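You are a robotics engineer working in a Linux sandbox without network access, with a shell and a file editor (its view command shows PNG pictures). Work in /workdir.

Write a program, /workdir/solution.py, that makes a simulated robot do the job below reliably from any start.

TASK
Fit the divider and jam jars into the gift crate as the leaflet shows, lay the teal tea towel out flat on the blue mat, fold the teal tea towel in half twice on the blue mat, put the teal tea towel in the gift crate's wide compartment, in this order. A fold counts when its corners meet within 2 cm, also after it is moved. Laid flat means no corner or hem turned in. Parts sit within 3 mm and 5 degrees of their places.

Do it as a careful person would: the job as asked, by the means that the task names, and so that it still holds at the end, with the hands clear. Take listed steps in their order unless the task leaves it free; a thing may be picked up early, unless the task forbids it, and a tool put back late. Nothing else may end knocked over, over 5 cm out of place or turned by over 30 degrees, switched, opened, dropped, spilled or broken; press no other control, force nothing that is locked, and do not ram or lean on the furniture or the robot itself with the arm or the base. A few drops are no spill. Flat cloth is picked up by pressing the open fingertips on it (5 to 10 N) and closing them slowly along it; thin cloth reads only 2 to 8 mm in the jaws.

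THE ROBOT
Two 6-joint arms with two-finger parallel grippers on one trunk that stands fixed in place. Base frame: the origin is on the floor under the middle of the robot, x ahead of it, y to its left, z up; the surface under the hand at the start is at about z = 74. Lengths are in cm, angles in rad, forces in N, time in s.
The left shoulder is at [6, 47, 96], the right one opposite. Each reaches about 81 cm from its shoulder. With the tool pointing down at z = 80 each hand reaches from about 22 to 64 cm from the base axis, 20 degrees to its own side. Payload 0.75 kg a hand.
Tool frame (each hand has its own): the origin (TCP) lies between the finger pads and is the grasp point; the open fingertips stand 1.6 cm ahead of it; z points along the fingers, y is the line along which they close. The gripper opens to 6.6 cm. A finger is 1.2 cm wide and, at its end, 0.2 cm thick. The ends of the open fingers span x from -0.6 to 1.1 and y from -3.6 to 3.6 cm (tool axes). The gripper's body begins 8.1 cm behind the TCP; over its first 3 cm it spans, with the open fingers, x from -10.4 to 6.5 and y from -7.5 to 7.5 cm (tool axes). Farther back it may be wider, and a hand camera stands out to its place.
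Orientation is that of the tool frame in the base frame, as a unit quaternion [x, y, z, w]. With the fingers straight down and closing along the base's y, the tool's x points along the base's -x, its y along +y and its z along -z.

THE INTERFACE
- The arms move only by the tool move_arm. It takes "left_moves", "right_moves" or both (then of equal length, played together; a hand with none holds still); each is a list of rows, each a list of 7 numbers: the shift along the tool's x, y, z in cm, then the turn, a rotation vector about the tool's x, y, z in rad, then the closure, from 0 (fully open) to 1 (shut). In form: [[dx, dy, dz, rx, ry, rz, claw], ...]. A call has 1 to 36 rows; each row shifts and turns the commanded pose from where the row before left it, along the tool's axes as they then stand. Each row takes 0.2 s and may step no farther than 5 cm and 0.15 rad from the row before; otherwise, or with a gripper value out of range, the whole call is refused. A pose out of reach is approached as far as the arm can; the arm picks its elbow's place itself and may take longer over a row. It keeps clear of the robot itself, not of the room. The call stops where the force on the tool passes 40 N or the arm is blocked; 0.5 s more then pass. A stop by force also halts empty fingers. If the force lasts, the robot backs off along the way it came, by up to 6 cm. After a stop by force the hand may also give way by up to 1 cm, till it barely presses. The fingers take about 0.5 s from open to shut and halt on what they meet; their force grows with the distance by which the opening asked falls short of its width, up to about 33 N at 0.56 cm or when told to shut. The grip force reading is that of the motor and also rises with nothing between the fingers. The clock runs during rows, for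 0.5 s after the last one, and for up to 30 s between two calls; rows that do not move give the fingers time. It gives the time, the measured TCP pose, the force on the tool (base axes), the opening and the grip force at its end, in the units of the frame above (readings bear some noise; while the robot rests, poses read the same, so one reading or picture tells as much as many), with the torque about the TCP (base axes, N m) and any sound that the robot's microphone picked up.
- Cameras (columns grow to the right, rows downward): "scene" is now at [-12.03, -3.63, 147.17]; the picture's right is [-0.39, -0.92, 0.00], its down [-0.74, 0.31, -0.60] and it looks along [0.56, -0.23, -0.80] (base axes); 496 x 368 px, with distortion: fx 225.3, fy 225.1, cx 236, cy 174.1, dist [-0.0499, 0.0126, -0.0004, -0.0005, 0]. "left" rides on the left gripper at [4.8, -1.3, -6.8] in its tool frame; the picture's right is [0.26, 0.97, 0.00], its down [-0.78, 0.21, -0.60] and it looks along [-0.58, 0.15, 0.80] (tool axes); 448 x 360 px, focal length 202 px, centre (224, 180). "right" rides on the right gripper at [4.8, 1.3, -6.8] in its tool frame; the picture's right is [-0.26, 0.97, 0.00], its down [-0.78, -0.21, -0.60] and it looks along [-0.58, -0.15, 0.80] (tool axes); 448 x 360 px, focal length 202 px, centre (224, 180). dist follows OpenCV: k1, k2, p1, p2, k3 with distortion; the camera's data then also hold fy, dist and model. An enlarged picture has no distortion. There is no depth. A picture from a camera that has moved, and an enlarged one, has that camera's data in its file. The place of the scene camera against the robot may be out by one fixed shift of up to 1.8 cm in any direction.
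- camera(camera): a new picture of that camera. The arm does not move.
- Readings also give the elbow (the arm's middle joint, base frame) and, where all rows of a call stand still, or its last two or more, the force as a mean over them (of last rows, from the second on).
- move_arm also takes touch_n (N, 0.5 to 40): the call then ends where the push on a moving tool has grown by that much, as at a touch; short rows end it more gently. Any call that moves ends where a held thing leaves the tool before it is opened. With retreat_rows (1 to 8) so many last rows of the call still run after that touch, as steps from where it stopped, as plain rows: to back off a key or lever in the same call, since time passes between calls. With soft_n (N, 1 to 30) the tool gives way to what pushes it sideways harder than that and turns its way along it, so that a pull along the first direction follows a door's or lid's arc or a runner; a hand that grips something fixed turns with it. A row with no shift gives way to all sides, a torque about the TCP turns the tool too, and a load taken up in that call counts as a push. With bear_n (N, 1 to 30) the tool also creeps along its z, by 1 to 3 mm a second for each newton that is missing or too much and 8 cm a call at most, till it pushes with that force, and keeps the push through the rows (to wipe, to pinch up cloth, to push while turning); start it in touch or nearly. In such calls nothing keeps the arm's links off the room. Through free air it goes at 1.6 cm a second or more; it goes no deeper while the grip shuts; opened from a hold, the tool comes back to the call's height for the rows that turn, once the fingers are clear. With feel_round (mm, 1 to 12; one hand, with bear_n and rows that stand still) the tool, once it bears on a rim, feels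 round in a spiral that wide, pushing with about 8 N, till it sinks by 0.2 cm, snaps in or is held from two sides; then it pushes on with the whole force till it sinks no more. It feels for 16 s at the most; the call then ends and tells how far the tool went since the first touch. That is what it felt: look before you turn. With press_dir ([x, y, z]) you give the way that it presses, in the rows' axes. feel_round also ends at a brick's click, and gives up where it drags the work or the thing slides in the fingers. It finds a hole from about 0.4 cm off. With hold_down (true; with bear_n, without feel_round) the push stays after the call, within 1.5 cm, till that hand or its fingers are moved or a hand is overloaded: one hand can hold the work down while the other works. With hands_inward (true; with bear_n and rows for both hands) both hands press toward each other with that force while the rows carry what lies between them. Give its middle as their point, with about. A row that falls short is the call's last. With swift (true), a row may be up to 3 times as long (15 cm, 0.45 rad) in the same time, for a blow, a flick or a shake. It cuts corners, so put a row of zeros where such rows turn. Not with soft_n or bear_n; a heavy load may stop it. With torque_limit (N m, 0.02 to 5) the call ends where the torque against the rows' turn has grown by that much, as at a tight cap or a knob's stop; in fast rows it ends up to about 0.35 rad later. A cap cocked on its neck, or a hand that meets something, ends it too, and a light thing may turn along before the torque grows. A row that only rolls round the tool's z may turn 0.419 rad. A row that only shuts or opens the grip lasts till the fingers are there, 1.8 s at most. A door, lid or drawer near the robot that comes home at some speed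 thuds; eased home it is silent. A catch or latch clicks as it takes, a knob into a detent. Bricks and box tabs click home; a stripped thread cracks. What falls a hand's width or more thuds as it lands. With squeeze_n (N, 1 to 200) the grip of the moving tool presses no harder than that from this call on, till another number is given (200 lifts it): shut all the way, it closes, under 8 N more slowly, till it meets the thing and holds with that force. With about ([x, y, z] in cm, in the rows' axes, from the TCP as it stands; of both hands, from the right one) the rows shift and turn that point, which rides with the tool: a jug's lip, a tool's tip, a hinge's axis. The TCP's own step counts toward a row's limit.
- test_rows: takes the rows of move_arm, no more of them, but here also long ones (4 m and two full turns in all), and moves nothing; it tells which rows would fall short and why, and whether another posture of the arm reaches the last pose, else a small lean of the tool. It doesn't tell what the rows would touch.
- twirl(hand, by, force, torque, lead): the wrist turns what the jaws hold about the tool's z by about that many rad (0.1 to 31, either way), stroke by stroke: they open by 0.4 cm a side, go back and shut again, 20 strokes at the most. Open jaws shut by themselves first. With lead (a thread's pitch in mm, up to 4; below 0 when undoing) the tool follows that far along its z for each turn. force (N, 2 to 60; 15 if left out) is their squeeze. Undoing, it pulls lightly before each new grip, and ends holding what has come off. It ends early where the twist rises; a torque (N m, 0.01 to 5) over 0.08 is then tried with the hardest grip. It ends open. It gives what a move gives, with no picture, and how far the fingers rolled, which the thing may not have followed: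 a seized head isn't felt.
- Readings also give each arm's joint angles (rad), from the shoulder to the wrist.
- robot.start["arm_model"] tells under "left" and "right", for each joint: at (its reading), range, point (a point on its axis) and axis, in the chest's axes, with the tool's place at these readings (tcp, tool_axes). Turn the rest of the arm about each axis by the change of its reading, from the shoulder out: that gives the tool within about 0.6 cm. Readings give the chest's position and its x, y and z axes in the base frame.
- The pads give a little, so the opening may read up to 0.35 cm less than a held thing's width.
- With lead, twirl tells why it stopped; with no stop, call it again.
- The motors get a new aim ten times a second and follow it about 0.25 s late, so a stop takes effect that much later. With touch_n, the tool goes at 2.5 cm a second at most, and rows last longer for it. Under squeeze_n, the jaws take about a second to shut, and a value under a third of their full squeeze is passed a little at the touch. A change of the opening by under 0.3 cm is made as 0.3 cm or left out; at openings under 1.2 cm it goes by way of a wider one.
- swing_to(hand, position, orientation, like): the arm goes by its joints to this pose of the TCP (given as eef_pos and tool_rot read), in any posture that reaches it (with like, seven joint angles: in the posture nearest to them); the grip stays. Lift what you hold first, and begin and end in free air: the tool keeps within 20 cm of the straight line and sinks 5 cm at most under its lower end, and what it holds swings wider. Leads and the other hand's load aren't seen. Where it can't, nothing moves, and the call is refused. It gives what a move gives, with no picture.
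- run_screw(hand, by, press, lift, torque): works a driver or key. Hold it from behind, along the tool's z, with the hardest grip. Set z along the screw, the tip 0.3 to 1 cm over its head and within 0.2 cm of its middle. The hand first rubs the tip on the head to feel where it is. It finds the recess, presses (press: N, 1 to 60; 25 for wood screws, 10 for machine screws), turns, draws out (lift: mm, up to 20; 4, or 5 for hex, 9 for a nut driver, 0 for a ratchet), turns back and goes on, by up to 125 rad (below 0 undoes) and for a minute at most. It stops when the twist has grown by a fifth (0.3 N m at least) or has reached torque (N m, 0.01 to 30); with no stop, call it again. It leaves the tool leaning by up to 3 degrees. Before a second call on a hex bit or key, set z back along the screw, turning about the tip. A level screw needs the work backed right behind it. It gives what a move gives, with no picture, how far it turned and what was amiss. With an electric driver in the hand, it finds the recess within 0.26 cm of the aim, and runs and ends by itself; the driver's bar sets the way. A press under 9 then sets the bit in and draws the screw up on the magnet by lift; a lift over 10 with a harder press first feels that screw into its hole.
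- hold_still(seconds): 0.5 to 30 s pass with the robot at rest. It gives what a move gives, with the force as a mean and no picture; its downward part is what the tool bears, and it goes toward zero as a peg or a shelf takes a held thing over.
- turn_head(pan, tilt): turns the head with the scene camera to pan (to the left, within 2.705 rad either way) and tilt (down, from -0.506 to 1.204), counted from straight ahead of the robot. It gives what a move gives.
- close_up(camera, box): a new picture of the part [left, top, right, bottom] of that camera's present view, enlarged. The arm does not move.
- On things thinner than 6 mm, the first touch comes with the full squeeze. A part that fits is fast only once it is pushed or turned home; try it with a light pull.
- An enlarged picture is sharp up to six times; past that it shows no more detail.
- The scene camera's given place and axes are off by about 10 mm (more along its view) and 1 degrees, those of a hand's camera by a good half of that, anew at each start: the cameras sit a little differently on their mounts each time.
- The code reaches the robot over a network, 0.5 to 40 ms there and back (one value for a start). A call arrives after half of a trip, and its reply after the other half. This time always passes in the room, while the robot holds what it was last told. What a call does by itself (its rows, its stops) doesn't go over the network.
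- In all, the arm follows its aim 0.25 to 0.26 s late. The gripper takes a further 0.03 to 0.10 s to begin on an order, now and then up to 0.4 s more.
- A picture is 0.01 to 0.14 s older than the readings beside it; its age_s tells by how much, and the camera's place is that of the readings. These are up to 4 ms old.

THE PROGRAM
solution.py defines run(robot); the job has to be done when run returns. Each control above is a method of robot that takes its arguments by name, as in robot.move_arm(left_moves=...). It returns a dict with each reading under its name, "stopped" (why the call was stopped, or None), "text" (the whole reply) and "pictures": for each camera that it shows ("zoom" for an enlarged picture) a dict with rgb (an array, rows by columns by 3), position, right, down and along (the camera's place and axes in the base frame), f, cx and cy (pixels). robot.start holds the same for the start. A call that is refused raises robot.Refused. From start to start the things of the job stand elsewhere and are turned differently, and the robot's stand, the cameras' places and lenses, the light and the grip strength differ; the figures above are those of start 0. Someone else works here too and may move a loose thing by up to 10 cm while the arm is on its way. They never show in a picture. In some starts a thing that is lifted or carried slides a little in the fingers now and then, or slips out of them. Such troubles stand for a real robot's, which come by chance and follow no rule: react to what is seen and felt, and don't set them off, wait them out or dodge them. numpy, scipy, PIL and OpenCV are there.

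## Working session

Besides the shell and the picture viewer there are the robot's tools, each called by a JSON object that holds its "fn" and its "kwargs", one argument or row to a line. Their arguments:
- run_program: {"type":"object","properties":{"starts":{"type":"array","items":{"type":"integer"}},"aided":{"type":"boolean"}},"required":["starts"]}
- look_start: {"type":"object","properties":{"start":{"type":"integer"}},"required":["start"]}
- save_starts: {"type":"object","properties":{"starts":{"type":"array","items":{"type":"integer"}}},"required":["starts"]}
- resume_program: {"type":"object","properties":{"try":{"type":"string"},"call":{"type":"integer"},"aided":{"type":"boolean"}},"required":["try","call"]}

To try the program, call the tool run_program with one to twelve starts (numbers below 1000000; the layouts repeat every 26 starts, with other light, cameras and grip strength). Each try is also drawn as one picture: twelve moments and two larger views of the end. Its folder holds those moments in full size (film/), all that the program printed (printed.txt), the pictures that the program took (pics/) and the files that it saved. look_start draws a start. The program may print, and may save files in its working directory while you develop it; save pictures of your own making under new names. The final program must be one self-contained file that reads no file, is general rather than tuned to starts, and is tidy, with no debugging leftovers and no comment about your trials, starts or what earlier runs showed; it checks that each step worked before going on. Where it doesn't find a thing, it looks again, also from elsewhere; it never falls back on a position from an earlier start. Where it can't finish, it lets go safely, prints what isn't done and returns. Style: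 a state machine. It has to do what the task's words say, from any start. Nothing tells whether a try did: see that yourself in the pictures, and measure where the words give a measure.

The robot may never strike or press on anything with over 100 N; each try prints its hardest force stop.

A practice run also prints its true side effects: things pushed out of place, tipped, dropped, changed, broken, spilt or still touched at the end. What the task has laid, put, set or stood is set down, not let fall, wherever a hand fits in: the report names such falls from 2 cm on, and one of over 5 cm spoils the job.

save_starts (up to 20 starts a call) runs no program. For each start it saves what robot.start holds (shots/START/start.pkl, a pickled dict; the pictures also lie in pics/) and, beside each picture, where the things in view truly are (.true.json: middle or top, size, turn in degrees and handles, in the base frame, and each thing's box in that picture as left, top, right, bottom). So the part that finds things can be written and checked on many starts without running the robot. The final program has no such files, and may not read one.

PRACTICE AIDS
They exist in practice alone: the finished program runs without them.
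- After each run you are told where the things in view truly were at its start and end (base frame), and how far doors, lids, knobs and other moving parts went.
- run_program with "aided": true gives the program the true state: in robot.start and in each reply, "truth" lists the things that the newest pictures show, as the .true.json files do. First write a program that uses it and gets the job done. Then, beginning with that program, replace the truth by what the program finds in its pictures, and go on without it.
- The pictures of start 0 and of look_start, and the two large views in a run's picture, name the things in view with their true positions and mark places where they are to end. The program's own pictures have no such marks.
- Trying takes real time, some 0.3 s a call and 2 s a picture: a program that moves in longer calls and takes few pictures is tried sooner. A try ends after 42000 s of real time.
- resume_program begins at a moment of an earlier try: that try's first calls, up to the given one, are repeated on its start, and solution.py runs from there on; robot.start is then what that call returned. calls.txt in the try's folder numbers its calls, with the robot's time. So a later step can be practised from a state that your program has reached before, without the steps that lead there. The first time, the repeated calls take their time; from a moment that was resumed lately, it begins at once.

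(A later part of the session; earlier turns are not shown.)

```bash
cd /workdir; wc -l src/*.py; cat src/10_core.py src/30_rig.py
```

```text
  326 src/10_core.py
  160 src/20_vision.py
  109 src/30_rig.py
  247 src/40_crate_vision.py
  275 src/50_packer.py
  166 src/60_towel_vision.py
  483 src/70_folder.py
  129 src/90_main.py
 1895 total
import itertools
import re

import cv2
import numpy as np
from scipy import ndimage
from scipy.optimize import least_squares, linear_sum_assignment
from scipy.spatial.transform import Rotation

TABLE_Z = 74.0
UP = np.array([0.0, 0.0, 1.0])


class Retry(Exception):
    """A step did not work; the state machine decides what to try next."""


# ---------------------------------------------------------------- geometry

def unit(v):
    v = np.asarray(v, float)
    return v / (np.linalg.norm(v, axis=-1, keepdims=True) + 1e-12)


def dist(a, b):
    return float(np.linalg.norm(np.subtract(a, b)))


def wrap(angle):
    return (angle + np.pi) % (2 * np.pi) - np.pi


def heading(v):
    return float(np.arctan2(v[1], v[0]))


def along(angle):
    return np.array([np.cos(angle), np.sin(angle)])


def across(v):
    return np.array([-v[1], v[0]])


def at(xy, z):
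    xy = np.asarray(xy, float)[..., :2]
    return np.concatenate([xy, np.broadcast_to(z, xy.shape[:-1])[..., None]], axis=-1)


def turn(rotvec):
    return Rotation.from_rotvec(rotvec).as_matrix()


def rotvec_of(matrix):
    return Rotation.from_matrix(matrix).as_rotvec()


def rot_y(angle):
    c, s = np.cos(angle), np.sin(angle)
    return np.array([[c, 0, s], [0, 1, 0], [-s, 0, c]])


def rot_z(angle):
    c, s = np.cos(angle), np.sin(angle)
    return np.array([[c, -s, 0], [s, c, 0], [0, 0, 1]])


def pointing_down(yaw, lean=(0.0, 0.0)):
    """Tool axes with the hand camera facing `yaw`; the fingertips lean toward the vector `lean` by its length."""
    return turn([lean[1], -lean[0], 0.0]) @ rot_z(yaw) @ np.diag([-1.0, 1.0, -1.0])


class Pose:
    """A rigid frame: origin p and axes R (columns)."""

    def __init__(self, p=(0.0, 0.0, 0.0), R=np.eye(3)):
        self.p, self.R = np.array(p, float), np.array(R, float)

    def __matmul__(self, other):
        return Pose(self.p + self.R @ other.p, self.R @ other.R)

    def __call__(self, points):
        return np.asarray(points, float) @ self.R.T + self.p

    def inv(self):
        return Pose(-self.R.T @ self.p, self.R.T)

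    def shifted(self, by):
        return Pose(self.p + by, self.R)

    def raised(self, height):
        return self.shifted(height * UP)

    def nudged(self, x):
        """This frame turned by x[:3] and shifted by x[3:], both in its own axes."""
        return self @ Pose(x[3:], turn(x[:3]))

    def offset_from(self, other):
        d = other.inv() @ self
        return np.r_[rotvec_of(d.R), d.p]

    @property
    def yaw(self):
        return heading(self.R[:, 0])


# ---------------------------------------------------------------- arms

UPPER_ARM = np.array([5.955, 0.0, 30.0])
FOREARM, HAND_LENGTH = 30.0, 19.97
FINGERTIP = 1.5
FULL_OPENING = 6.6
JOINT_LOW = np.array([-2.9, -1.7, 0.50, -2.0, 0.15, -3.0])
JOINT_HIGH = np.array([2.9, 1.18, 3.0, 2.0, 2.14, 3.0])
JOINT_FRICTION = np.array([0.0025, 0.019, 0.007, 0.0025, 0.004, 0.0035])
JOINT_SAG = np.array([0.0, -0.025, -0.005, 0.0, 0.0, 0.0])
MAX_LEAN = 0.7
MAX_ROWS = 36


class Arm:
    """Kinematics and state of one arm. Its joints trail the command by sag and friction, which it learns and leads."""

    def __init__(self, side, start):
        self.side = side
        model = start["arm_model"][side]
        self.shoulder = np.add(start["chest position"], model["point"][1])
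        mirror = np.sign(model["axis"][0][2])
        self.signs = np.array([mirror, 1, 1, mirror, 1, mirror])
        self.claw = 0.0
        self.offsets, self.base, self.mount = np.zeros(6), np.zeros(3), None
        self.read(start)
        self.goal = self.command = self.reading
        self.way, self.lag = np.zeros(6), np.c_[JOINT_SAG, JOINT_FRICTION]
        self.doubt = np.array([np.diag([0.01, 0.3 * f]) ** 2 for f in JOINT_FRICTION])

    def forward(self, q):
        upper = rot_z(q[0]) @ rot_y(q[1])
        fore = upper @ rot_y(q[2])
        R = fore @ rot_z(q[3]) @ rot_y(q[4]) @ rot_z(q[5])
        return Pose(self.shoulder + self.base + upper @ UPPER_ARM + FOREARM * fore[:, 2] + HAND_LENGTH * R[:, 2], R)

    def inverse(self, pose):
        w = pose.p - HAND_LENGTH * pose.R[:, 2] - self.shoulder - self.base
        upper, crank = np.linalg.norm(UPPER_ARM), np.arctan2(UPPER_ARM[0], UPPER_ARM[2])
        bend = np.arccos(np.clip((w @ w - upper ** 2 - FOREARM ** 2) / (2 * upper * FOREARM), -1, 1))
        lift = np.arctan2(np.hypot(w[0], w[1]), w[2]) - np.arctan2(FOREARM * np.sin(bend),
                                                                   upper + FOREARM * np.cos(bend))
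        q = [heading(w), lift - crank, bend + crank]
        m = (rot_z(q[0]) @ rot_y(q[1] + q[2])).T @ pose.R
        return np.array(q + [np.arctan2(m[1, 2], m[0, 2]), np.arccos(np.clip(m[2, 2], -1, 1)),
                             np.arctan2(m[2, 1], -m[2, 0])])

    def margin(self, pose):
        """How far (rad) the nearest joint stays from its end at this pose; below zero it is out of reach."""
        q = self.inverse(pose) - self.offsets
        return float(np.minimum(q - JOINT_LOW, JOINT_HIGH - q).min())

    def true_pose(self, q, reading):
        """Where the tool is at these motor readings, once the joints' offsets are allowed for."""
        return self.forward(q + self.offsets).shifted(reading.p - self.forward(q).p + self.base)

    def read(self, reply):
        self.q = np.delete(reply[self.side + "_joint angles"], 2) * self.signs
        self.reading = Pose(reply[self.side + "_eef_pos"], self.forward(self.q).R)
        self.pose = self.true_pose(self.q, self.reading)
        self.width = reply[self.side + "_width"]
        self.force = np.array(reply[self.side + "_ft_force"])

    @property
    def tip(self):
        return self.pose([0.0, 0.0, FINGERTIP])

    @property
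    def yaw(self):
        return heading(-self.pose.R[:, 0])

    def reach(self, tip, yaw, lean=(0.0, 0.0), level=False, margin=0.03):
        """The pose with the fingertips at `tip`, leaning outward as far as the reach needs (None if it is too far).

        With `level` it leans only about the closing line, so that both fingertips stay at one height."""
        way = unit(np.subtract(tip, self.shoulder)[:2])
        if level:
            way = along(yaw) * np.sign(along(yaw) @ way)
        for more in np.arange(0.0, MAX_LEAN, 0.02):
            R = pointing_down(yaw, more * way + lean)
            pose = Pose(tip - FINGERTIP * R[:, 2], R)
            if self.margin(pose) > margin and self.inverse(pose)[2] > np.interp(more, [0, 0.35, 0.6], [1.1, 1.0, 0.6]):
                return pose
        return None

    def within_reach(self, pose):
        """This pose or, if the arm cannot take it, one that leans differently about the fingertips."""
        return pose if self.margin(pose) > 0 else self.reach(pose(FINGERTIP * UP), heading(-pose.R[:, 0])) or pose

    def loads(self):
        """The factors on each joint's sag and friction at the goal; the shoulder's grow with the reach."""
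        factors = np.c_[np.ones(6), self.way]
        extension = dist(self.goal([0, 0, -12])[:2], self.shoulder[:2]) / 50
        factors[1] *= [extension, 0.3 + 0.7 * extension]
        return factors

    def learn_lag(self):
        """After a move through free air: a Kalman update of each joint's sag and friction from what it fell short by."""
        h = self.loads()
        ph = np.einsum("jab,jb->ja", self.doubt, h)
        gain = ph / (np.sum(ph * h, axis=1) + 0.002 ** 2)[:, None]
        self.lag = self.lag + gain * (self.inverse(self.goal) - self.inverse(self.pose))[:, None]
        self.doubt = self.doubt - gain[:, :, None] * ph[:, None]

    def line(self, a, b, count):
        """Poses on the straight line from a to b, turning the way the joints would."""
        qa, qb = self.inverse(a), self.inverse(b)
        return [Pose(a.p + t * (b.p - a.p), self.forward(qa + t * (qb - qa)).R)
                for t in np.arange(1, count + 1) / count]

    def steps(self, a, b, step):
        spin = np.abs(self.inverse(b) - self.inverse(a))
        angle = max(np.linalg.norm(rotvec_of(a.R.T @ b.R)), spin[5] - spin[0])
        return max(1, int(np.ceil(max(dist(a.p, b.p) / step, angle / min(0.11, 0.06 * step)))))

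    def commands(self, poses):
        """The commands under which the tool passes through these poses."""
        commands, q = [], self.inverse(self.pose)
        self.doubt = self.doubt + np.diag([0.0015 + 0.0002 * dist(self.pose.p, poses[-1].p), 0.0]) ** 2
        for self.goal in poses:
            need = self.inverse(self.goal) - q
            self.way = np.where(np.abs(need) > 0.001, np.sign(need), self.way)
            q = q + need
            commands.append(self.forward(q - self.offsets + np.sum(self.lag * self.loads(), axis=1)).shifted(-self.base))
        return commands

    def rows(self, commands, claws):
        """Gives (row, command after it) for each row that it takes to pass through these commands."""
        rows, here = [], self.command
        for there, claw in zip(commands, claws):
            x = there.offset_from(here)
            parts = int(max(np.linalg.norm(x[:3]) / 0.149, np.linalg.norm(x[3:]) / 4.95)) + 1
            for k in range(parts):
                row = [*turn(-x[:3] * k / parts) @ x[3:] / parts, *x[:3] / parts, claw]
                rows.append(([float(v) for v in row], here.nudged(x * (k + 1) / parts)))
            here = there
        return rows


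def claw_for(opening):
    return float(np.clip(1 - opening / FULL_OPENING, 0, 1))


class Body:
    """The robot's two arms and head."""

    def __init__(self, robot):
        self.robot = robot
        self.left, self.right = Arm("left", robot.start), Arm("right", robot.start)
        self.arms = (self.left, self.right)
        self.reply = robot.start

    def note(self, reply):
        self.reply = reply
        for arm in self.arms:
            arm.read(reply)
        return reply

    def send(self, rows, **options):
        """Plays {arm: rows}; gives the reason if that was stopped."""
        count = max(len(r) for r in rows.values())
        rows = {arm: r + [([0.0] * 6 + r[-1][0][6:], r[-1][1])] * (count - len(r)) for arm, r in rows.items()}
        done = 0
        while done < count:
            part = {arm: r[done:done + MAX_ROWS] for arm, r in rows.items()}
            stopped = self.note(self.robot.move_arm(**{arm.side + "_moves": [row for row, _ in r]
                                                       for arm, r in part.items()}, **options))["stopped"]
            row = re.search(r"row (\d+)", stopped or "")
            played = int(row.group(1)) if row else min(MAX_ROWS, count - done)
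            for arm, r in part.items():
                before = r[played - 2][1] if played > 1 else arm.command
                arm.claw, arm.command = r[played - 1][0][6], r[played - 1][1]
                if stopped:
                    way = unit(arm.command.p - before.p)
                    arm.command = arm.command.shifted(way * (way @ (arm.reading.p - arm.command.p)))
            if stopped:
                dbg('STOP', stopped[:110], [arm.width for arm in rows])  # DBG
            if stopped and "left the tool" not in stopped:
                return stopped
            done += played
        return None

    def move(self, routes, step=3.5, opening=None, free=True, **options):
        """Takes each arm of {arm: [poses]} through its poses on straight lines, all in step."""
        paths = {arm: [] for arm in routes}
        last = {arm: arm.pose for arm in routes}
        for goals in zip(*routes.values()):
            count = max(arm.steps(last[arm], goal, step) for arm, goal in zip(routes, goals))
            for arm, goal in zip(routes, goals):
                paths[arm] += arm.line(last[arm], goal, count)
                last[arm] = goal
        stopped = self.send({arm: arm.rows(arm.commands(path),
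                                           itertools.repeat(arm.claw if opening is None else claw_for(opening)))
                             for arm, path in paths.items()}, **options)
        if free and not stopped:
            for arm in routes:
                arm.learn_lag()
        return stopped

    def go(self, arm, *poses, **options):
        return self.move({arm: poses}, **options)

    def grip(self, arms, opening, count=1, wait=0, **options):
        """Brings the fingers to this opening over `count` rows."""
        claws = {arm: [*np.linspace(arm.claw, claw_for(opening), count + 1)[1:], *[claw_for(opening)] * wait]
                 for arm in arms}
        return self.send({arm: arm.rows([arm.command] * len(c), c) for arm, c in claws.items()}, **options)

    def press(self, arm, force, shifts, openings, **options):
        """Bears down with this force while the tool passes through the shifts and the fingers through the openings."""
        start = arm.command
        rows = arm.rows([start.shifted(shift) for shift in shifts], [claw_for(w) for w in openings])
        return self.send({arm: rows}, bear_n=force, press_dir=(start.R.T @ -UP).tolist(), **options)

    def jump(self, arm, goal):
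        """Commands a nearby pose outright, so that the command is known again after a press or a stop."""
        arm.command = arm.commands([goal])[0]
        self.note(self.robot.swing_to(hand=arm.side, position=arm.command.p.tolist(),
                                      orientation=Rotation.from_matrix(arm.command.R).as_quat().tolist()))
        arm.learn_lag()


# ---------------------------------------------------------------- the robot with its cameras

FINGER = np.array([[-0.7, 0.0, 1.7], [1.0, 0.0, 1.7], [-0.7, 0.4, 1.7], [1.6, 0.0, -3], [1.6, 4.0, -3],
                   [-1.5, 0.0, -5.5], [-1.5, 1.0, -8], [-1.5, 6, -8], [1.6, 0.0, -5.5], [1.6, 5, -5.5]])

TRUNK_FRONT, TRUNK_TOP = 18.3, 83.5


class Rig(Body):
    """The robot in a frame that is tied to the mat; the head stays still once the mat is found."""

    def __init__(self, robot):
        super().__init__(robot)
        self.mat = self.scene = None

    def park(self, *arms, opening=None):
        def route(arm):
            side = np.sign(arm.shoulder[1])
            return [arm.reach(at(arm.tip, max(arm.tip[2], TABLE_Z + 14)), arm.yaw) or arm.pose,
                    arm.reach(np.array([30.0, 58.0 * side, TABLE_Z + 30]), 0.45 * side)]

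        for step in (3.5, 2.0, 1.5):
            if not self.move({arm: route(arm) for arm in arms or self.arms}, step, opening):
                return

    def look(self, arm):
        view = View(self.robot.camera(camera=arm.side)["pictures"][arm.side], arm.mount and arm.pose @ arm.mount)
        for side in (-1, 1):
            view.hide(arm.pose((FINGER + [0, arm.width / 2, 0]) * [1, side, 1]))
        return view

    def survey(self, centre, half, z=(TABLE_Z, TABLE_Z)):
        """An enlarged scene picture of the box over centre ± half."""
        corners = np.array([at(np.add(centre, np.multiply(half, s)), h)
                            for s in ((-1, -1), (-1, 1), (1, 1), (1, -1)) for h in z])
        pixels = self.scene.project(corners)
        middle, size = (pixels.max(axis=0) + pixels.min(axis=0)) / 2, np.array(self.scene.rgb.shape[1::-1])
        half_box = size * min(0.5, (np.ptp(pixels, axis=0) / size).max() / 2)
        middle = np.clip(middle, half_box, size - half_box)
        box = [int(v) for v in (*middle - half_box, *middle + half_box)]
        view = View(self.robot.close_up(camera="scene", box=box)["pictures"]["zoom"], self.scene.pose)
        view.hide(np.array([[x, y, TRUNK_TOP] for x in (0, TRUNK_FRONT) for y in (-65, 65)]))
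        return view

    def look_over(self, arm, xy):
        """A picture of the table around this place from high in the hand, which is then parked again."""
        way, far = unit(xy - arm.shoulder[:2]), dist(xy, arm.shoulder[:2])
        out = np.clip(far - 8, 25, 45)
        self.go(arm, arm.reach(at(arm.shoulder[:2] + out * way, TABLE_Z + 25), heading(way),
                               way * np.interp(far - out, [8, 25], [-0.25, 0])), opening=FULL_OPENING)
        view = self.look(arm)
        self.park(arm)
        return view

    def search(self, find, centre, half, z=(TABLE_Z, TABLE_Z)):
        """What `find` makes of a picture of this box from the head or, if that is nothing, of one from either hand."""
        found = find(self.survey(centre, half, z))
        for arm in (self.right, self.left):
            found = found or find(self.look_over(arm, centre))
        return found

    def aim_head(self, pan):
        """Turns the head to the table, finds the mat and calibrates the scene camera on it."""
        self.note(self.robot.turn_head(pan=pan, tilt=0.9))
        self.scene = View(self.robot.camera(camera="scene")["pictures"]["scene"])
        mat = find_mat(self.scene)
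        view = None if mat is None else self.survey(mat, MAT_HALF + 3)
        pose = view and fit_grid(view, mat)
        if pose is None:
            raise Retry("the mat is not in view")
        view.pose = pose
        self.mat = mat + mat_cell([view], mat)
        self.scene.pose = pose

    def calibrate(self, arm):
        """Finds the arm's joint offsets and its camera's mount from views of the mat in several postures."""
        side = np.sign(arm.shoulder[1])
        spots = [(-20, 4, 28, 0.8, 0.0), (-8, 2, 20, 0.0, 0.0), (-2, 0, 14, 0.7, 0.0), (4, 0, 10, 1.5, 0.15),
                 (-10, -6, 13, 2.6, 0.0), (6, 2, 12, 0.6, -0.2), (-10, -4, 9, -0.3, 0.2), (-6, -4, 14, -1.1, 0.0),
                 (-2, 0, 10, -1.9, -0.15)]
        shots, views = [], []
        for x, y, height, roll, lean in spots:
            xy = self.mat + [x, y - (10 if side < 0 else 0)]
            way = unit(xy - arm.shoulder[:2])
            xy = arm.shoulder[:2] + way * min(dist(xy, arm.shoulder[:2]), 63.0)
            self.go(arm, arm.reach(at(xy, TABLE_Z + height), heading(way) + side * roll, lean * across(way)),
                    opening=FULL_OPENING)
            view = self.look(arm)
            view.pose = fit_grid(view, self.mat)
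            if view.pose:
                views.append(view)
                shots.append((arm.q, arm.reading, view.pose))
                misfit = fit_arm(arm, arm.reading.inv() @ view.given, shots)
                self.note(self.reply)
        if len(shots) < 4 or misfit > 1.5:
            raise Retry(f"the {arm.side} hand could not be calibrated")
        arm.base = arm.base + at(-mat_cell(views, self.mat), 0)
        self.note(self.reply)
        dbg('cal', len(shots), round(misfit, 2))  # DBG

    def recentre(self):
        """Moves the frame from the mat's roughly known place to where the arms' own readings put it."""
        shift = at(np.mean([arm.base for arm in self.arms], axis=0), 0)
        self.mat, self.scene.pose = self.mat - shift[:2], self.scene.pose.shifted(-shift)
        for arm in self.arms:
            arm.base, arm.goal = arm.base - shift, arm.goal.shifted(-shift)
        self.note(self.reply)
```

```bash
cd /workdir; cat src/70_folder.py
```

```text
# ---------------------------------------------------------------- handling the towel

HAND_BODY = np.array([[x, side * y, z] for side in (-1, -0.5, 0, 0.5, 1) for x, y, z in (
    (-10.4, 4, -8.1), (-7, 4, -8.1), (-3, 7.5, -8.1), (3, 7.5, -8.1), (6.5, 2.5, -8.1), (5.5, 2.5, -6.0))])
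EMPTY = 0.07
LEAFLET_FRONT = 65.0
EASY_REACH = 54.5
LANDING = ((-1.5, 4.5), (0.5, 2.6), (0.4, 1.6), (0, 0.5))
STROKE_ROLL = 0.02
INSET = 6.0
SCOOP = ((1.3, 0.2, 0.25, 6), (3, 2, 0.6, 6), (3.2, 0.4, 0.7, 5.5), (3, 0.3, 0.8, 4.5))


def lean_of(pose):
    return float(np.arccos(np.clip(-pose.R[2, 2], -1, 1)))


def lowest_edge(pose):
    """Where along the tool's x the fingertips bear on the mat."""
    return float(np.interp(pose.R[2, 0], [-0.06, 0.06], [1.1, -0.6]))


def routes_of(stops):
    """Turns a series of {arm: pose} into {arm: poses}."""
    stops = list(stops)
    return {arm: [stop[arm] for stop in stops] for arm in stops[0]}


def first_that_works(plan, options):
    for option in options[:-1]:
        try:
            return plan(option)
        except Retry:
            pass
    return plan(options[-1])


class CornerGrip:
    """A way to pinch a corner. The outer fingertip starts at `start` from its tip and sweeps along `inward`, which
    is a mix of the corner's two edges."""

    def __init__(self, arm, corner, mix, side):
        self.arm, self.tip, self.inward = arm, corner.p, unit(mix @ corner.sides)
        self.start, self.bite = (1.7 - 0.7 * np.array(mix)) @ corner.sides, 4.0 if all(mix) else 4.5
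        self.yaw = heading(self.inward) + side * np.pi / 2
        self.cost = self.body = None

    def spot(self, tip, spin):
        return tip + rot_z(spin)[:2, :2] @ (self.start + self.bite * self.inward)

    def cost_beside(self, other):
        gap = np.linalg.norm(self.body[:, None] - other.body, axis=-1).min()
        return self.cost + other.cost + max(0, 4.5 - gap)


class Folder(Packer):
    """Spreads and folds the towel. Heights are those of the fingertips over the mat."""

    def __init__(self, robot):
        super().__init__(robot)
        self.cloth = self.fetched = None

    # -- looking

    def survey_towel(self):
        self.park()
        centre, half = np.array([47.0, -5.0]), np.array([30.0, 60.0])
        self.cloth = self.search(lambda view: find_cloth(view, self.mat, centre, half), centre, half)
        if self.cloth is None:
            raise Retry("the towel is not in view")
        self.sight_cloth(*self.cloth.surroundings())
        return self.cloth

    def sight_cloth(self, centre, half):
        cloth = find_cloth(self.survey(centre, half), self.mat, centre, half)
        if cloth is None:
            raise Retry("the towel is not where it was")
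        self.cloth = cloth

    def teal_on_mat(self, points):
        """Which points of a raster on the mat show teal."""
        low, high = points.min(axis=(0, 1)), points.max(axis=(0, 1))
        return teal_at(self.survey((low + high) / 2, np.maximum((high - low) / 2, 12)), at(points, CLOTH_Z))

    def check_unmoved(self):
        outside = ndimage.distance_transform_edt(~self.cloth.mask & ~self.cloth.teal) * Cloth.PITCH > 0.8
        strayed = np.sum(opened(self.teal_on_mat(self.cloth.points), 2) & outside) * Cloth.PITCH ** 2
        dbg('  strayed %.1f' % strayed)  # DBG
        if strayed > 8:
            raise Retry("the towel is not where it was")

    # -- poses

    def is_clear(self, pose):
        """Whether the gripper's body stays off the trunk, the crate with its jars, and the leaflet behind the mat."""
        body = pose(HAND_BODY)
        x, y, height = (self.crate.inv()(body)).T
        crate_top = np.select([np.abs(x - POCKETS[0, 0]) < LID_RADIUS + 1, np.abs(x - SLOT_X) < 2],
                              [LID_TOP, DIVIDER_TOP], CRATE_RIM)
        return not np.any((body[:, 0] < TRUNK_FRONT + 1) & (body[:, 2] < TRUNK_TOP + 0.8)
                          | (body[:, 0] > LEAFLET_FRONT + 0.4 * height) & (body[:, 1] < 21)
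                          | (np.abs(x) < CRATE_HALF[0] + 1) & (np.abs(y) < CRATE_HALF[1] + 1) & (height < crate_top + 0.8))

    def tool(self, arm, xy, height, yaw, lean=(0.0, 0.0), level=False):
        """The pose that has the fingertips at this place, pitched about the closing line if something is in its way."""
        for pitch in sorted(np.linspace(-0.25, 0.25, 11), key=abs):
            pose = arm.reach(at(xy, CLOTH_Z + height), yaw, lean + pitch * along(yaw), level, 0.08 if height < 1 else 0.03)
            if pose and self.is_clear(pose):
                return pose.raised(-lowest_edge(pose) * pose.R[2, 0])
        raise Retry("the towel is out of reach")

    def blade(self, arm, xy, height, inward, roll, width):
        """The pose, rolled back from `inward`, that has the lower fingertip at this place."""
        tip = at(xy, CLOTH_Z + height) + at(inward * np.cos(roll), np.sin(roll)) * width / 2
        yaw = heading(across(inward) * np.sign(across(inward)[0]))
        for lean in np.arange(0, 0.5, 0.02):
            R = turn(np.cross(at(inward, 0), UP) * roll) @ pointing_down(yaw, lean * along(yaw))
            pose = Pose(tip - FINGERTIP * R[:, 2], R)
            if arm.margin(pose) > 0.04 and arm.inverse(pose)[2] > 0.9 and self.is_clear(pose):
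                return pose.raised(-lowest_edge(pose) * R[2, 0])
        raise Retry("the towel is out of reach")

    def held_corner(self, grip, tip, height, spin):
        """The tool's pose with the pinched corner's tip over `tip`, turned by `spin` from how it lay."""
        return self.tool(grip.arm, grip.spot(tip, spin), height, grip.yaw + spin, level=height < 3)

    def corner_grips(self, arm, corner, stops, mixes):
        """The grips that can pinch the corner and take it through the stops (tip, height, spin), the best first."""
        stops, options = [(corner.p, 0, 0), *stops], []
        for (rank, mix), side in itertools.product(enumerate(mixes), (-1, 1)):
            grip = CornerGrip(arm, corner, mix, side)
            try:
                first = self.held_corner(grip, *stops[0])
                grip.start = grip.start - 0.6 * lowest_edge(first) * first.R[:2, 0]
                poses = [self.held_corner(grip, *stop) for stop in stops]
            except Retry:
                continue
            rolls = np.array([arm.inverse(pose)[5] for pose in poses])
            if lean_of(poses[0]) < 0.53 and np.all(np.abs(np.diff(rolls + [spin for *_, spin in stops])) < np.pi):
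                grip.cost = 0.4 * rank + lean_of(poses[0]) + 0.5 * lean_of(poses[-1]) + 0.01 * np.abs(rolls).max()
                grip.body = poses[0](np.r_[HAND_BODY, HAND_BODY - 6 * UP])
                options.append(grip)
        return sorted(options, key=lambda grip: grip.cost)

    # -- gripping

    def stroke(self, stops, openings, force, leave=1.5 * UP):
        """Presses the fingertips on the cloth and takes them through the stops ({arm: pose}) and their openings."""
        first, rows, wait = stops[0], {}, 7
        self.move({arm: [pose.raised(9), pose.raised(3)] for arm, pose in first.items()}, opening=openings[0])
        if not any(EMPTY < arm.width < 1.2 for arm in self.arms):
            self.check_unmoved()
        self.move({arm: [pose.raised(0.9)] for arm, pose in first.items()}, step=1.0)
        for arm, poses in routes_of([first] * wait + stops).items():
            lead = first[arm].R.T @ arm.command.R
            rows[arm] = arm.rows([Pose(arm.command.p + pose.p - first[arm].p, pose.R @ lead) for pose in poses],
                                 map(claw_for, [openings[0]] * wait + list(openings)))
        self.send(rows, bear_n=force, press_dir=np.mean([arm.command.R.T @ -UP for arm in rows], axis=0).tolist())
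        for arm, pose in stops[-1].items():
            dbg('pinch', arm.side, arm.width, arm.pose.p - pose.p, 'lean %.2f' % lean_of(first[arm]))  # DBG
            self.jump(arm, pose.shifted(leave))
            dbg_hand(self, arm)  # DBG

    def close_on(self, poses_at, opening, force):
        """Shuts the fingers slowly along the cloth; poses_at gives {arm: pose} for an opening."""
        openings = opening * np.r_[np.linspace(1, 0, 15), 0, 0]
        self.stroke([poses_at(width) for width in openings], openings, force)

    def pinch(self, grip):
        """The inner fingertip stays put, a hair higher than the outer one, which sweeps the corner toward it."""
        meeting = self.held_corner(grip, grip.tip, 0, 0)

        def poses_at(width):
            roll = 0.05 / max(width, 1.5)
            R = turn(np.cross(at(grip.inward, 0), UP) * roll) @ meeting.R
            return {grip.arm: Pose(meeting(FINGERTIP * UP) + at(-grip.inward, roll) * width / 2 - FINGERTIP * R[:, 2], R)}

        self.close_on(poses_at, grip.bite, 5)
        return grip.arm.width > EMPTY

    def pinch_corner(self, grip):
        """A pinch that misses may shift the corner, so it is looked for again before a wider one."""
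        for grip.bite in grip.bite + np.array([0, 1.5, 0.7]):
            if self.pinch(grip):
                break
            self.park(grip.arm)
            self.sight_cloth(*self.cloth.surroundings())
            grip.tip = self.cloth.corner_near(grip.tip).p
        self.check_cloth(grip.arm)

    def pin(self, arm, spot, away):
        """Holds the cloth down with the shut fingers, the hand leaning back toward `away` and its own shoulder."""
        leans = [-0.8 * unit(away + share * unit(arm.shoulder[:2] - spot)) for share in (0, 0.5, 1, 2, 10)]
        axes = [pointing_down(heading(across(lean) * np.sign(across(lean)[0])), lean) for lean in leans]
        for spot in spot + np.outer(np.arange(0, 7), away):
            pose = max((Pose(at(spot, CLOTH_Z) - FINGERTIP * R[:, 2], R) for R in axes), key=lambda p: min(arm.margin(p), 0.3))
            if arm.margin(pose) > 0.02:
                break
        else:
            raise Retry("the towel is out of reach")
        self.go(arm, pose.shifted(at(8 * away, 9)), pose.raised(3), opening=0)
        self.go(arm, pose.raised(1.2), step=0.6)
        self.press(arm, 3, np.zeros((8, 3)), [0] * 8, hold_down=True)
        dbg('pinch pin', arm.tip - at(spot, TABLE_Z), 'margin %.2f' % arm.margin(pose))  # DBG

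    def unpin(self, arm, away):
        self.go(arm, arm.pose.raised(3), arm.pose.shifted(at(15 * away, 12)), step=1.5, free=False)
        self.jump(arm, arm.pose)
        self.park(arm)

    def take_hems(self, arm, helper, near, far, inward, bite):
        """Scoops the lower finger under all layers of the folded towel's end, next to the crease at the corner `far`,
        where they stand highest, slides it toward the free corners and shuts. The helper pins the towel meanwhile."""
        nearward, aside = unit(near - far), dist(near, far) - INSET

        def pose(aside, depth, height, roll, width):
            return self.blade(arm, far + depth * inward + aside * nearward, height, inward, roll, width)

        def sweep(*keys):
            keys = [*np.concatenate([np.linspace(a, b, 7)[1:] for a, b in zip(keys, keys[1:])]), keys[-1]]
            self.send({arm: arm.rows(arm.commands([pose(*key) for key in keys]), [claw_for(key[-1]) for key in keys])})

        scoop, ready = [(1.5, *key) for key in SCOOP], (aside, bite, 0.3, 0.8, 4.5)
        self.stroke([{arm: pose(1.5, depth, 0, 0.25, 6)} for depth in np.linspace(-1.2, 1, 9)], [6] * 9, 2, at(0.3 * inward, 0.2))
        sweep(*scoop)
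        dbg_hand(self, arm, 'scooped')  # DBG
        self.pin(helper, far + 8.5 * inward + 2.5 * nearward, inward)
        sweep(*np.linspace(scoop[-1], (aside, *SCOOP[-1]), 3), ready)
        sweep(ready, (aside, bite, 0.6, 0.8, 0))
        dbg('pinch', arm.width, arm.tip); dbg_hand(self, arm, 'shut'); dbg_towel(self, 'held', False)  # DBG
        self.unpin(helper, inward)
        self.check_cloth(arm)

    def check_cloth(self, *arms):
        if not all(EMPTY < arm.width < 1.2 for arm in arms):
            raise Retry("the towel is not in the fingers")

    def draw(self, routes, step):
        """Moves the hands that hold the towel."""
        stopped = self.move(routes, step=step)
        self.check_cloth(*routes)
        if stopped:
            raise Retry("the towel was held back")

    def lift_end(self, arm, poses, corner, outward):
        """Lifts the gripped end of the folded towel; if a layer of its free corner stays on the mat, it is laid back."""
        start = arm.pose
        self.draw({arm: poses}, 1.5)
        patch = corner + plan_points((1.8, 2.5), (1, 1.5), 0.2) @ [-outward, along(0)]
        share = self.teal_on_mat(patch).mean()
        dbg('  behind %.2f' % share); dbg_towel(self, 'lifted', False); dbg_hand(self, arm)  # DBG
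        if share > 0.3:
            self.draw({arm: [*poses[-2::-1], start]}, 1.0)
            self.slip_off([arm], outward, 5.5)
            raise Retry("the fingers missed a layer of the towel")

    def settle(self):
        """Lets the hanging cloth stop swinging."""
        self.note(self.robot.hold_still(seconds=1.5))
        dbg_towel(self, 'hang')  # DBG

    def slip_off(self, arms, way, length=4.0):
        """Opens the fingers with the lower one staying put, and draws that one out from under the cloth."""
        shares, rows = np.linspace(0, 1, 6)[1:], {}
        for arm in arms:
            lift = arm.command.R[:, 1] * np.sign(arm.command.R[:, 1] @ at(-way, 1))
            rows[arm] = arm.rows([arm.command.shifted(1.25 * lift * t) for t in shares], map(claw_for, 2.5 * shares))
        self.send(rows)
        path = [at(out * way, up) for out, up in ((length - 1.5, 0.8), (length, 3), (length, 8))]
        self.move({arm: [arm.within_reach(arm.pose.shifted(shift)) for shift in path] for arm in arms}, step=1.0)

    def smooth_out(self, *grips):
        """Opens the fingers on the mat so that the outer ones stroke the pinched pleats flat and draw the hem taut."""
        shares = np.r_[np.zeros(6), np.linspace(0, 1, 13)[1:], 1]
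        middle, rows = np.mean([grip.arm.tip for grip in grips], axis=0), {}
        for grip in grips:
            arm, opening = grip.arm, min(FULL_OPENING, grip.bite + 1.5)
            outward = -along(heading(grip.inward) + arm.yaw - grip.yaw)
            stroke = at(outward * (opening / 2 + 0.5) + 0.02 * (arm.tip - middle)[:2], 0)
            tilted = Pose(arm.command.p, turn(np.cross(UP, at(outward, 0)) * STROKE_ROLL) @ arm.command.R)
            rows[arm] = arm.rows([tilted.shifted(stroke * t) for t in shares], map(claw_for, opening * shares))
        self.send(rows, bear_n=4)
        for arm in rows:
            self.jump(arm, arm.pose.raised(4))
            dbg_hand(self, arm)  # DBG

    def put_cloth_down(self):
        """Lowers whatever cloth the hands still hold onto the mat, and opens them."""
        arms, place = [arm for arm in self.arms if EMPTY < arm.width < 1.2], self.free_place()
        if arms:
            spots = {arm: np.clip(arm.tip[:2], place - (13, 15), place + (0, 22)) for arm in arms}
            self.move({arm: [arm.reach(at(xy, z), arm.yaw) or arm.pose for z in (arm.tip[2] + 1, CLOTH_Z + 1.2)]
                       for arm, xy in spots.items()}, step=1.5)
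            self.grip(arms, 4, count=5)

    # -- spreading

    def slide_corner(self, arm, corner, goal):
        """Wipes a corner over the mat under the fingertips, which leaves no crease in it."""
        spin = wrap(heading(corner.p - goal) - heading(corner.inward))
        stops = [(corner.p + t * (goal - corner.p), 0, spin * t) for t in np.linspace(0, 1, 27)]
        grips = self.corner_grips(arm, corner, stops, [(1, 1)])
        if not grips:
            raise Retry("the towel is out of reach")
        grip, grip.bite = grips[0], 1.5
        self.stroke([{arm: self.held_corner(grip, *stop)} for stop in stops], [1.5] * len(stops), 4)
        self.go(arm, arm.pose.raised(4))

    def lay_plan(self, first, second, place, way):
        """Grips and stops for lifting the towel by two corners and laying it down along x (`way` is 1) or back."""
        drop, start = TOWEL[1] - 5, np.clip(place[0] - way * TOWEL[1] / 2, 27, 57)
        end = place[0] + TOWEL[1] / 2 - 1.5 if way > 0 else min(place[0] - TOWEL[1] / 2 + 1.5, start - 29.5)
        chord, options = heading(second.p - first.p), []
        for corner, side in ((first, -1), (second, 1)):
            spin = wrap(way * np.pi / 2 - chord) + wrap(chord + np.pi / 2 + side * np.pi / 4 - heading(corner.inward))
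            y = place[1] + way * side * (TOWEL[0] / 2 + 0.2)
            lift = [(corner.p + t * ((start, y) - corner.p), height, t * spin)
                    for t, height in ((0.05, 8), (0.5, 22), (1, drop + 3))]
            lay = [((x, y), height, spin) for x, height in (
                (start, drop + 1.5), (start + way * 10, drop - 3), (end - way * 11, drop / 2),
                *((end + way * x, height) for x, height in LANDING))]
            grips = self.corner_grips(self.left if way * side > 0 else self.right, corner, lift + lay,
                                      [(0, 1)[::side], (1, 1)])
            options.append([(grip, lift, lay) for grip in grips])
        return min(itertools.product(*options), key=lambda plan: plan[0][0].cost_beside(plan[1][0]), default=None)

    def lay_out(self, plan):
        for grip, _, _ in plan:
            self.pinch_corner(grip)
        self.draw({grip.arm: [self.held_corner(grip, *stop) for stop in lift] for grip, lift, _ in plan}, 2.5)
        self.settle()
        self.draw({grip.arm: [self.held_corner(grip, *stop) for stop in lay] for grip, _, lay in plan}, 1.5)
        dbg_towel(self, 'laid'); [dbg_hand(self, grip.arm) for grip, _, _ in plan]  # DBG
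        self.smooth_out(*(grip for grip, _, _ in plan))

    def free_place(self):
        """Where the towel's middle is to lie, its long side along y: on the mat and clear of the crate."""
        corners = QUADRANTS * CRATE_HALF
        rim = self.crate(at(np.linspace(corners, np.roll(corners, 1, axis=0), 30).reshape(-1, 2), 0))
        x = min(45.0, self.mat[0] + 3)
        edge = rim[np.abs(rim[:, 0] - x) < TOWEL[1] / 2 + 2, 1].max(initial=-np.inf)
        tightest = edge + 0.8 + TOWEL[0] / 2
        return np.array([x, max(np.clip(max(-2, tightest + 1.2), self.mat[1] - 2.5, self.mat[1] + 2.5), tightest)])

    def corner_pairs(self):
        """Pairs of corners that seem to share an edge, the likeliest first; the cloth lies to the left of that edge."""
        corners, pairs = self.cloth.corners(), []
        for first, second in itertools.permutations(corners, 2):
            run = {c: (c.index - first.index) % len(self.cloth.outline) * Cloth.STEP for c in corners}
            skipped = max([c.score for c in corners if 0 < run[c] < run[second]], default=0)
            pairs.append((first.score + second.score + 0.1 * (first.hems[1] == second.hems[0]) - max(skipped - 0.4, 0)
                          - 0.03 * max(0, 30 - run[second], run[second] - 49) - 0.012 * max(0, 42 - run[second]), first, second))
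        return sorted(pairs, key=lambda pair: -pair[0])

    def spread_further(self):
        """Lays the towel out by two corners, or first brings one of them within the right hand's reach."""
        pairs = self.corner_pairs()[:3]
        if self.fetched is not None:
            pairs.sort(key=lambda pair: dist(pair[1].p, self.fetched) > 3)
        self.fetched = None
        for _, first, second in pairs:
            way = 1 if along(heading(second.p - first.p) - 0.9)[0] > 0 else -1
            shoulder, x = self.right.shoulder[:2], np.clip(first.p[0] + 1, 31, 37)
            if way > 0 and first.p[0] < 50 and dist(first.p, shoulder) > EASY_REACH + 3:
                self.fetched = np.array([x, shoulder[1] + np.sqrt(EASY_REACH ** 2 - (x - shoulder[0]) ** 2)])
                return self.slide_corner(self.left, first, self.fetched)
            plan = self.lay_plan(first, second, self.free_place(), way)
            if plan:
                return self.lay_out(plan)
        raise Retry("no two corners of the towel are within reach")

    # -- folding

    def lying(self):
        """The cloth's middle, the way along it to the right, and its size."""
        pose, size = self.cloth.rectangle()
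        return pose.p[:2], along(pose.yaw) * -np.sign(np.sin(pose.yaw)), size

    def fold_lengthwise(self):
        """Lifts the towel by the middles of its short edges, so that it hangs doubled, and lays it down hems first."""
        left, right = self.cloth.quad(self.lying()[1]).mean(axis=1)
        middle, way = (left + right) / 2, unit(right - left)

        def plan(option):
            flip, y = option

            def hands(middle, height, way=(0.0, -1.0), trail=0.0, stretch=0.15):
                half = np.multiply(way, dist(left, right) / 2 - 1.6 + stretch)
                return {arm: self.tool(arm, middle + side * half, height, heading(way) + yaw, -trail * across(way), True)
                        for arm, side, yaw in zip(self.arms, (-1, 1), (0, flip))}

            return hands(middle, 0, way, stretch=0), [hands(middle, 7, way), hands(middle, 17.5, way), hands((24, y), 17.5)], [
                hands((x, y), height, trail=trail) for x, height, trail in (
                    (24, 15.5, 0), (32.5, 12.5, 0.05), (38.75, 6.5, 0.3), (43, 2.5, 0.5), (45, 0.8, 0.5))]

        gather, lift, lay = first_that_works(plan, list(itertools.product((np.pi, 0), self.free_place()[1] + np.arange(6))))
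        self.close_on(lambda _: gather, 5, 6)
        self.check_cloth(*self.arms)
        self.draw(routes_of(lift), 2.5)
        self.settle()
        self.draw(routes_of(lay), 1.5)
        dbg_towel(self, 'down')  # DBG
        self.slip_off(self.arms, along(0))

    def fold_crosswise(self):
        """Draws the strip to the left, so that the left hand can reach its other end, and rolls it back over itself."""
        arm, height = self.left, 5.0
        middle, way, size = self.lying()
        near, far = self.cloth.quad(way)[0]
        self.take_hems(arm, self.right, near, far, way, 1.8)
        spot, yaw = arm.tip[:2], heading(across(way))
        self.lift_end(arm, [self.tool(arm, spot + 2 * way, 4, yaw)], near, -way)
        start = np.array([spot[0], size[0] - 7])
        self.draw({arm: [self.tool(arm, spot, 2, 0.0), self.tool(arm, start, 1.5, 0.0)]}, 2.5)
        self.sight_cloth(middle + start - spot, size[::-1] / 2 + 6)
        dbg_towel(self, 'dragged', False); dbg_cloth(self)  # DBG
        way = self.lying()[1]
        corner = self.cloth.quad(way)[1, 0]
        inset, lip = (arm.tip[:2] - corner) @ across(way), size[0] - (corner - arm.tip[:2]) @ way
        dbg('  inset %.1f lip %.1f' % (inset, lip), way)  # DBG
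        end = corner + (inset - 0.3) * across(way) - (lip + 0.4) * way

        def roll_to(stops, step):
            self.draw({arm: [self.tool(arm, xy, z, heading(across(way)), -trail * way) for xy, z, trail in stops]}, step)

        roll_to([(start + 1.5 * way, 0.7 * height, 0.2), (start + 5 * way, height, 0.5), (start + 15 * way, height, 0.5),
                 (end - 10 * way, height, 0.4), (end - 2 * way, height, 0.3)], 1.5)
        for _ in range(4):
            self.sight_cloth(corner + inset * across(way), (14, 14))
            crept = self.cloth.reach_along(corner + np.outer(np.arange(1, 5, 0.5), across(way)), way) * way
            corner, end = corner + crept, end + crept
            dbg_towel(self, 'rolled', False); dbg_cloth(self); dbg('  crept', crept, corner)  # DBG
            if (end - arm.tip[:2]) @ way < 1.3:
                break
            roll_to([(end - 0.8 * way, height, 0.3)], 1.0)
        roll_to([(end, 1.2, 0.3)], 1.0)
        dbg_towel(self, 'down'); dbg_hand(self, arm)  # DBG
        self.slip_off([arm], way)

    # -- stowing

    def stow_plan(self, offset):
        """Tool poses that lay the hanging towel along the wide compartment, and the way they lead. The towel's middle
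        hangs `offset` cm toward the tool's yaw from the fingers."""
        arm, plans = self.right, []
        for side, facing in itertools.product((-1, 1), repeat=2):
            way = side * self.crate.R[:2, 1]
            try:
                poses = [self.tool(arm, self.crate([WIDE_X - facing * offset, side * y, 0]), CRATE_FLOOR + height,
                                   heading(facing * self.crate.R[:2, 0]), -trail * way) for y, height, trail in (
                    (-14, 30, 0), (-14, 23, 0), (-11, 19, 0), (-9, 17, 0), (-2, 9.5, 0.1), (5, 3, 0.2), (7, 1.2, 0.2))]
            except Retry:
                continue
            plans.append((abs(arm.inverse(poses[0])[5]) + 2 * (side == facing), poses, way))
        if not plans:
            raise Retry("the wide compartment is out of reach")
        return min(plans, key=lambda plan: plan[0])[1:]

    def stow(self):
        arm, way = self.right, self.lying()[1]
        near, far = self.cloth.quad(way)[1]
        (hang, *lay), onward = self.stow_plan(dist(near, far) / 2 - INSET - 0.7)
        self.take_hems(arm, self.left, near, far, -way, 3.7)
        lift = [self.tool(arm, arm.tip[:2] - back * way, height, heading(across(way)))
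                for back, height in ((0, 4), (3, 12), (10, 22), (10, 30))]
        self.lift_end(arm, lift[:2], near, way)
        self.draw({arm: [*lift[2:], hang]}, 1.5)
        self.settle()
        self.draw({arm: lay}, 1.2)
        dbg_towel(self, 'down'); dbg_hand(self, arm)  # DBG
        self.slip_off([arm], onward)

    def shows_stowed_towel(self, view):
        """Whether the towel lies smooth in the wide compartment, with nothing of it over the rim."""
        pitch = 0.2
        points = plan_points((WIDE_X, 0), WIDE_HALF + 6, pitch)
        outside = np.any(np.abs(points - (WIDE_X, 0)) > WIDE_HALF + 0.6, axis=-1)
        on_floor, on_rim = (teal_at(view, self.crate(at(points, z))) for z in (CRATE_FLOOR + 0.5, CRATE_RIM))
        dbg('stowed? %.0f %.1f %.3f' % (on_floor.sum() * 0.04, opened(on_rim & outside, 1).sum() * 0.04, rumpled_share(on_floor, pitch)))  # DBG
        return (on_floor.sum() * pitch ** 2 > 110 and opened(on_rim & outside, 1).sum() * pitch ** 2 < 4
                and rumpled_share(on_floor, pitch) < 0.07)
```

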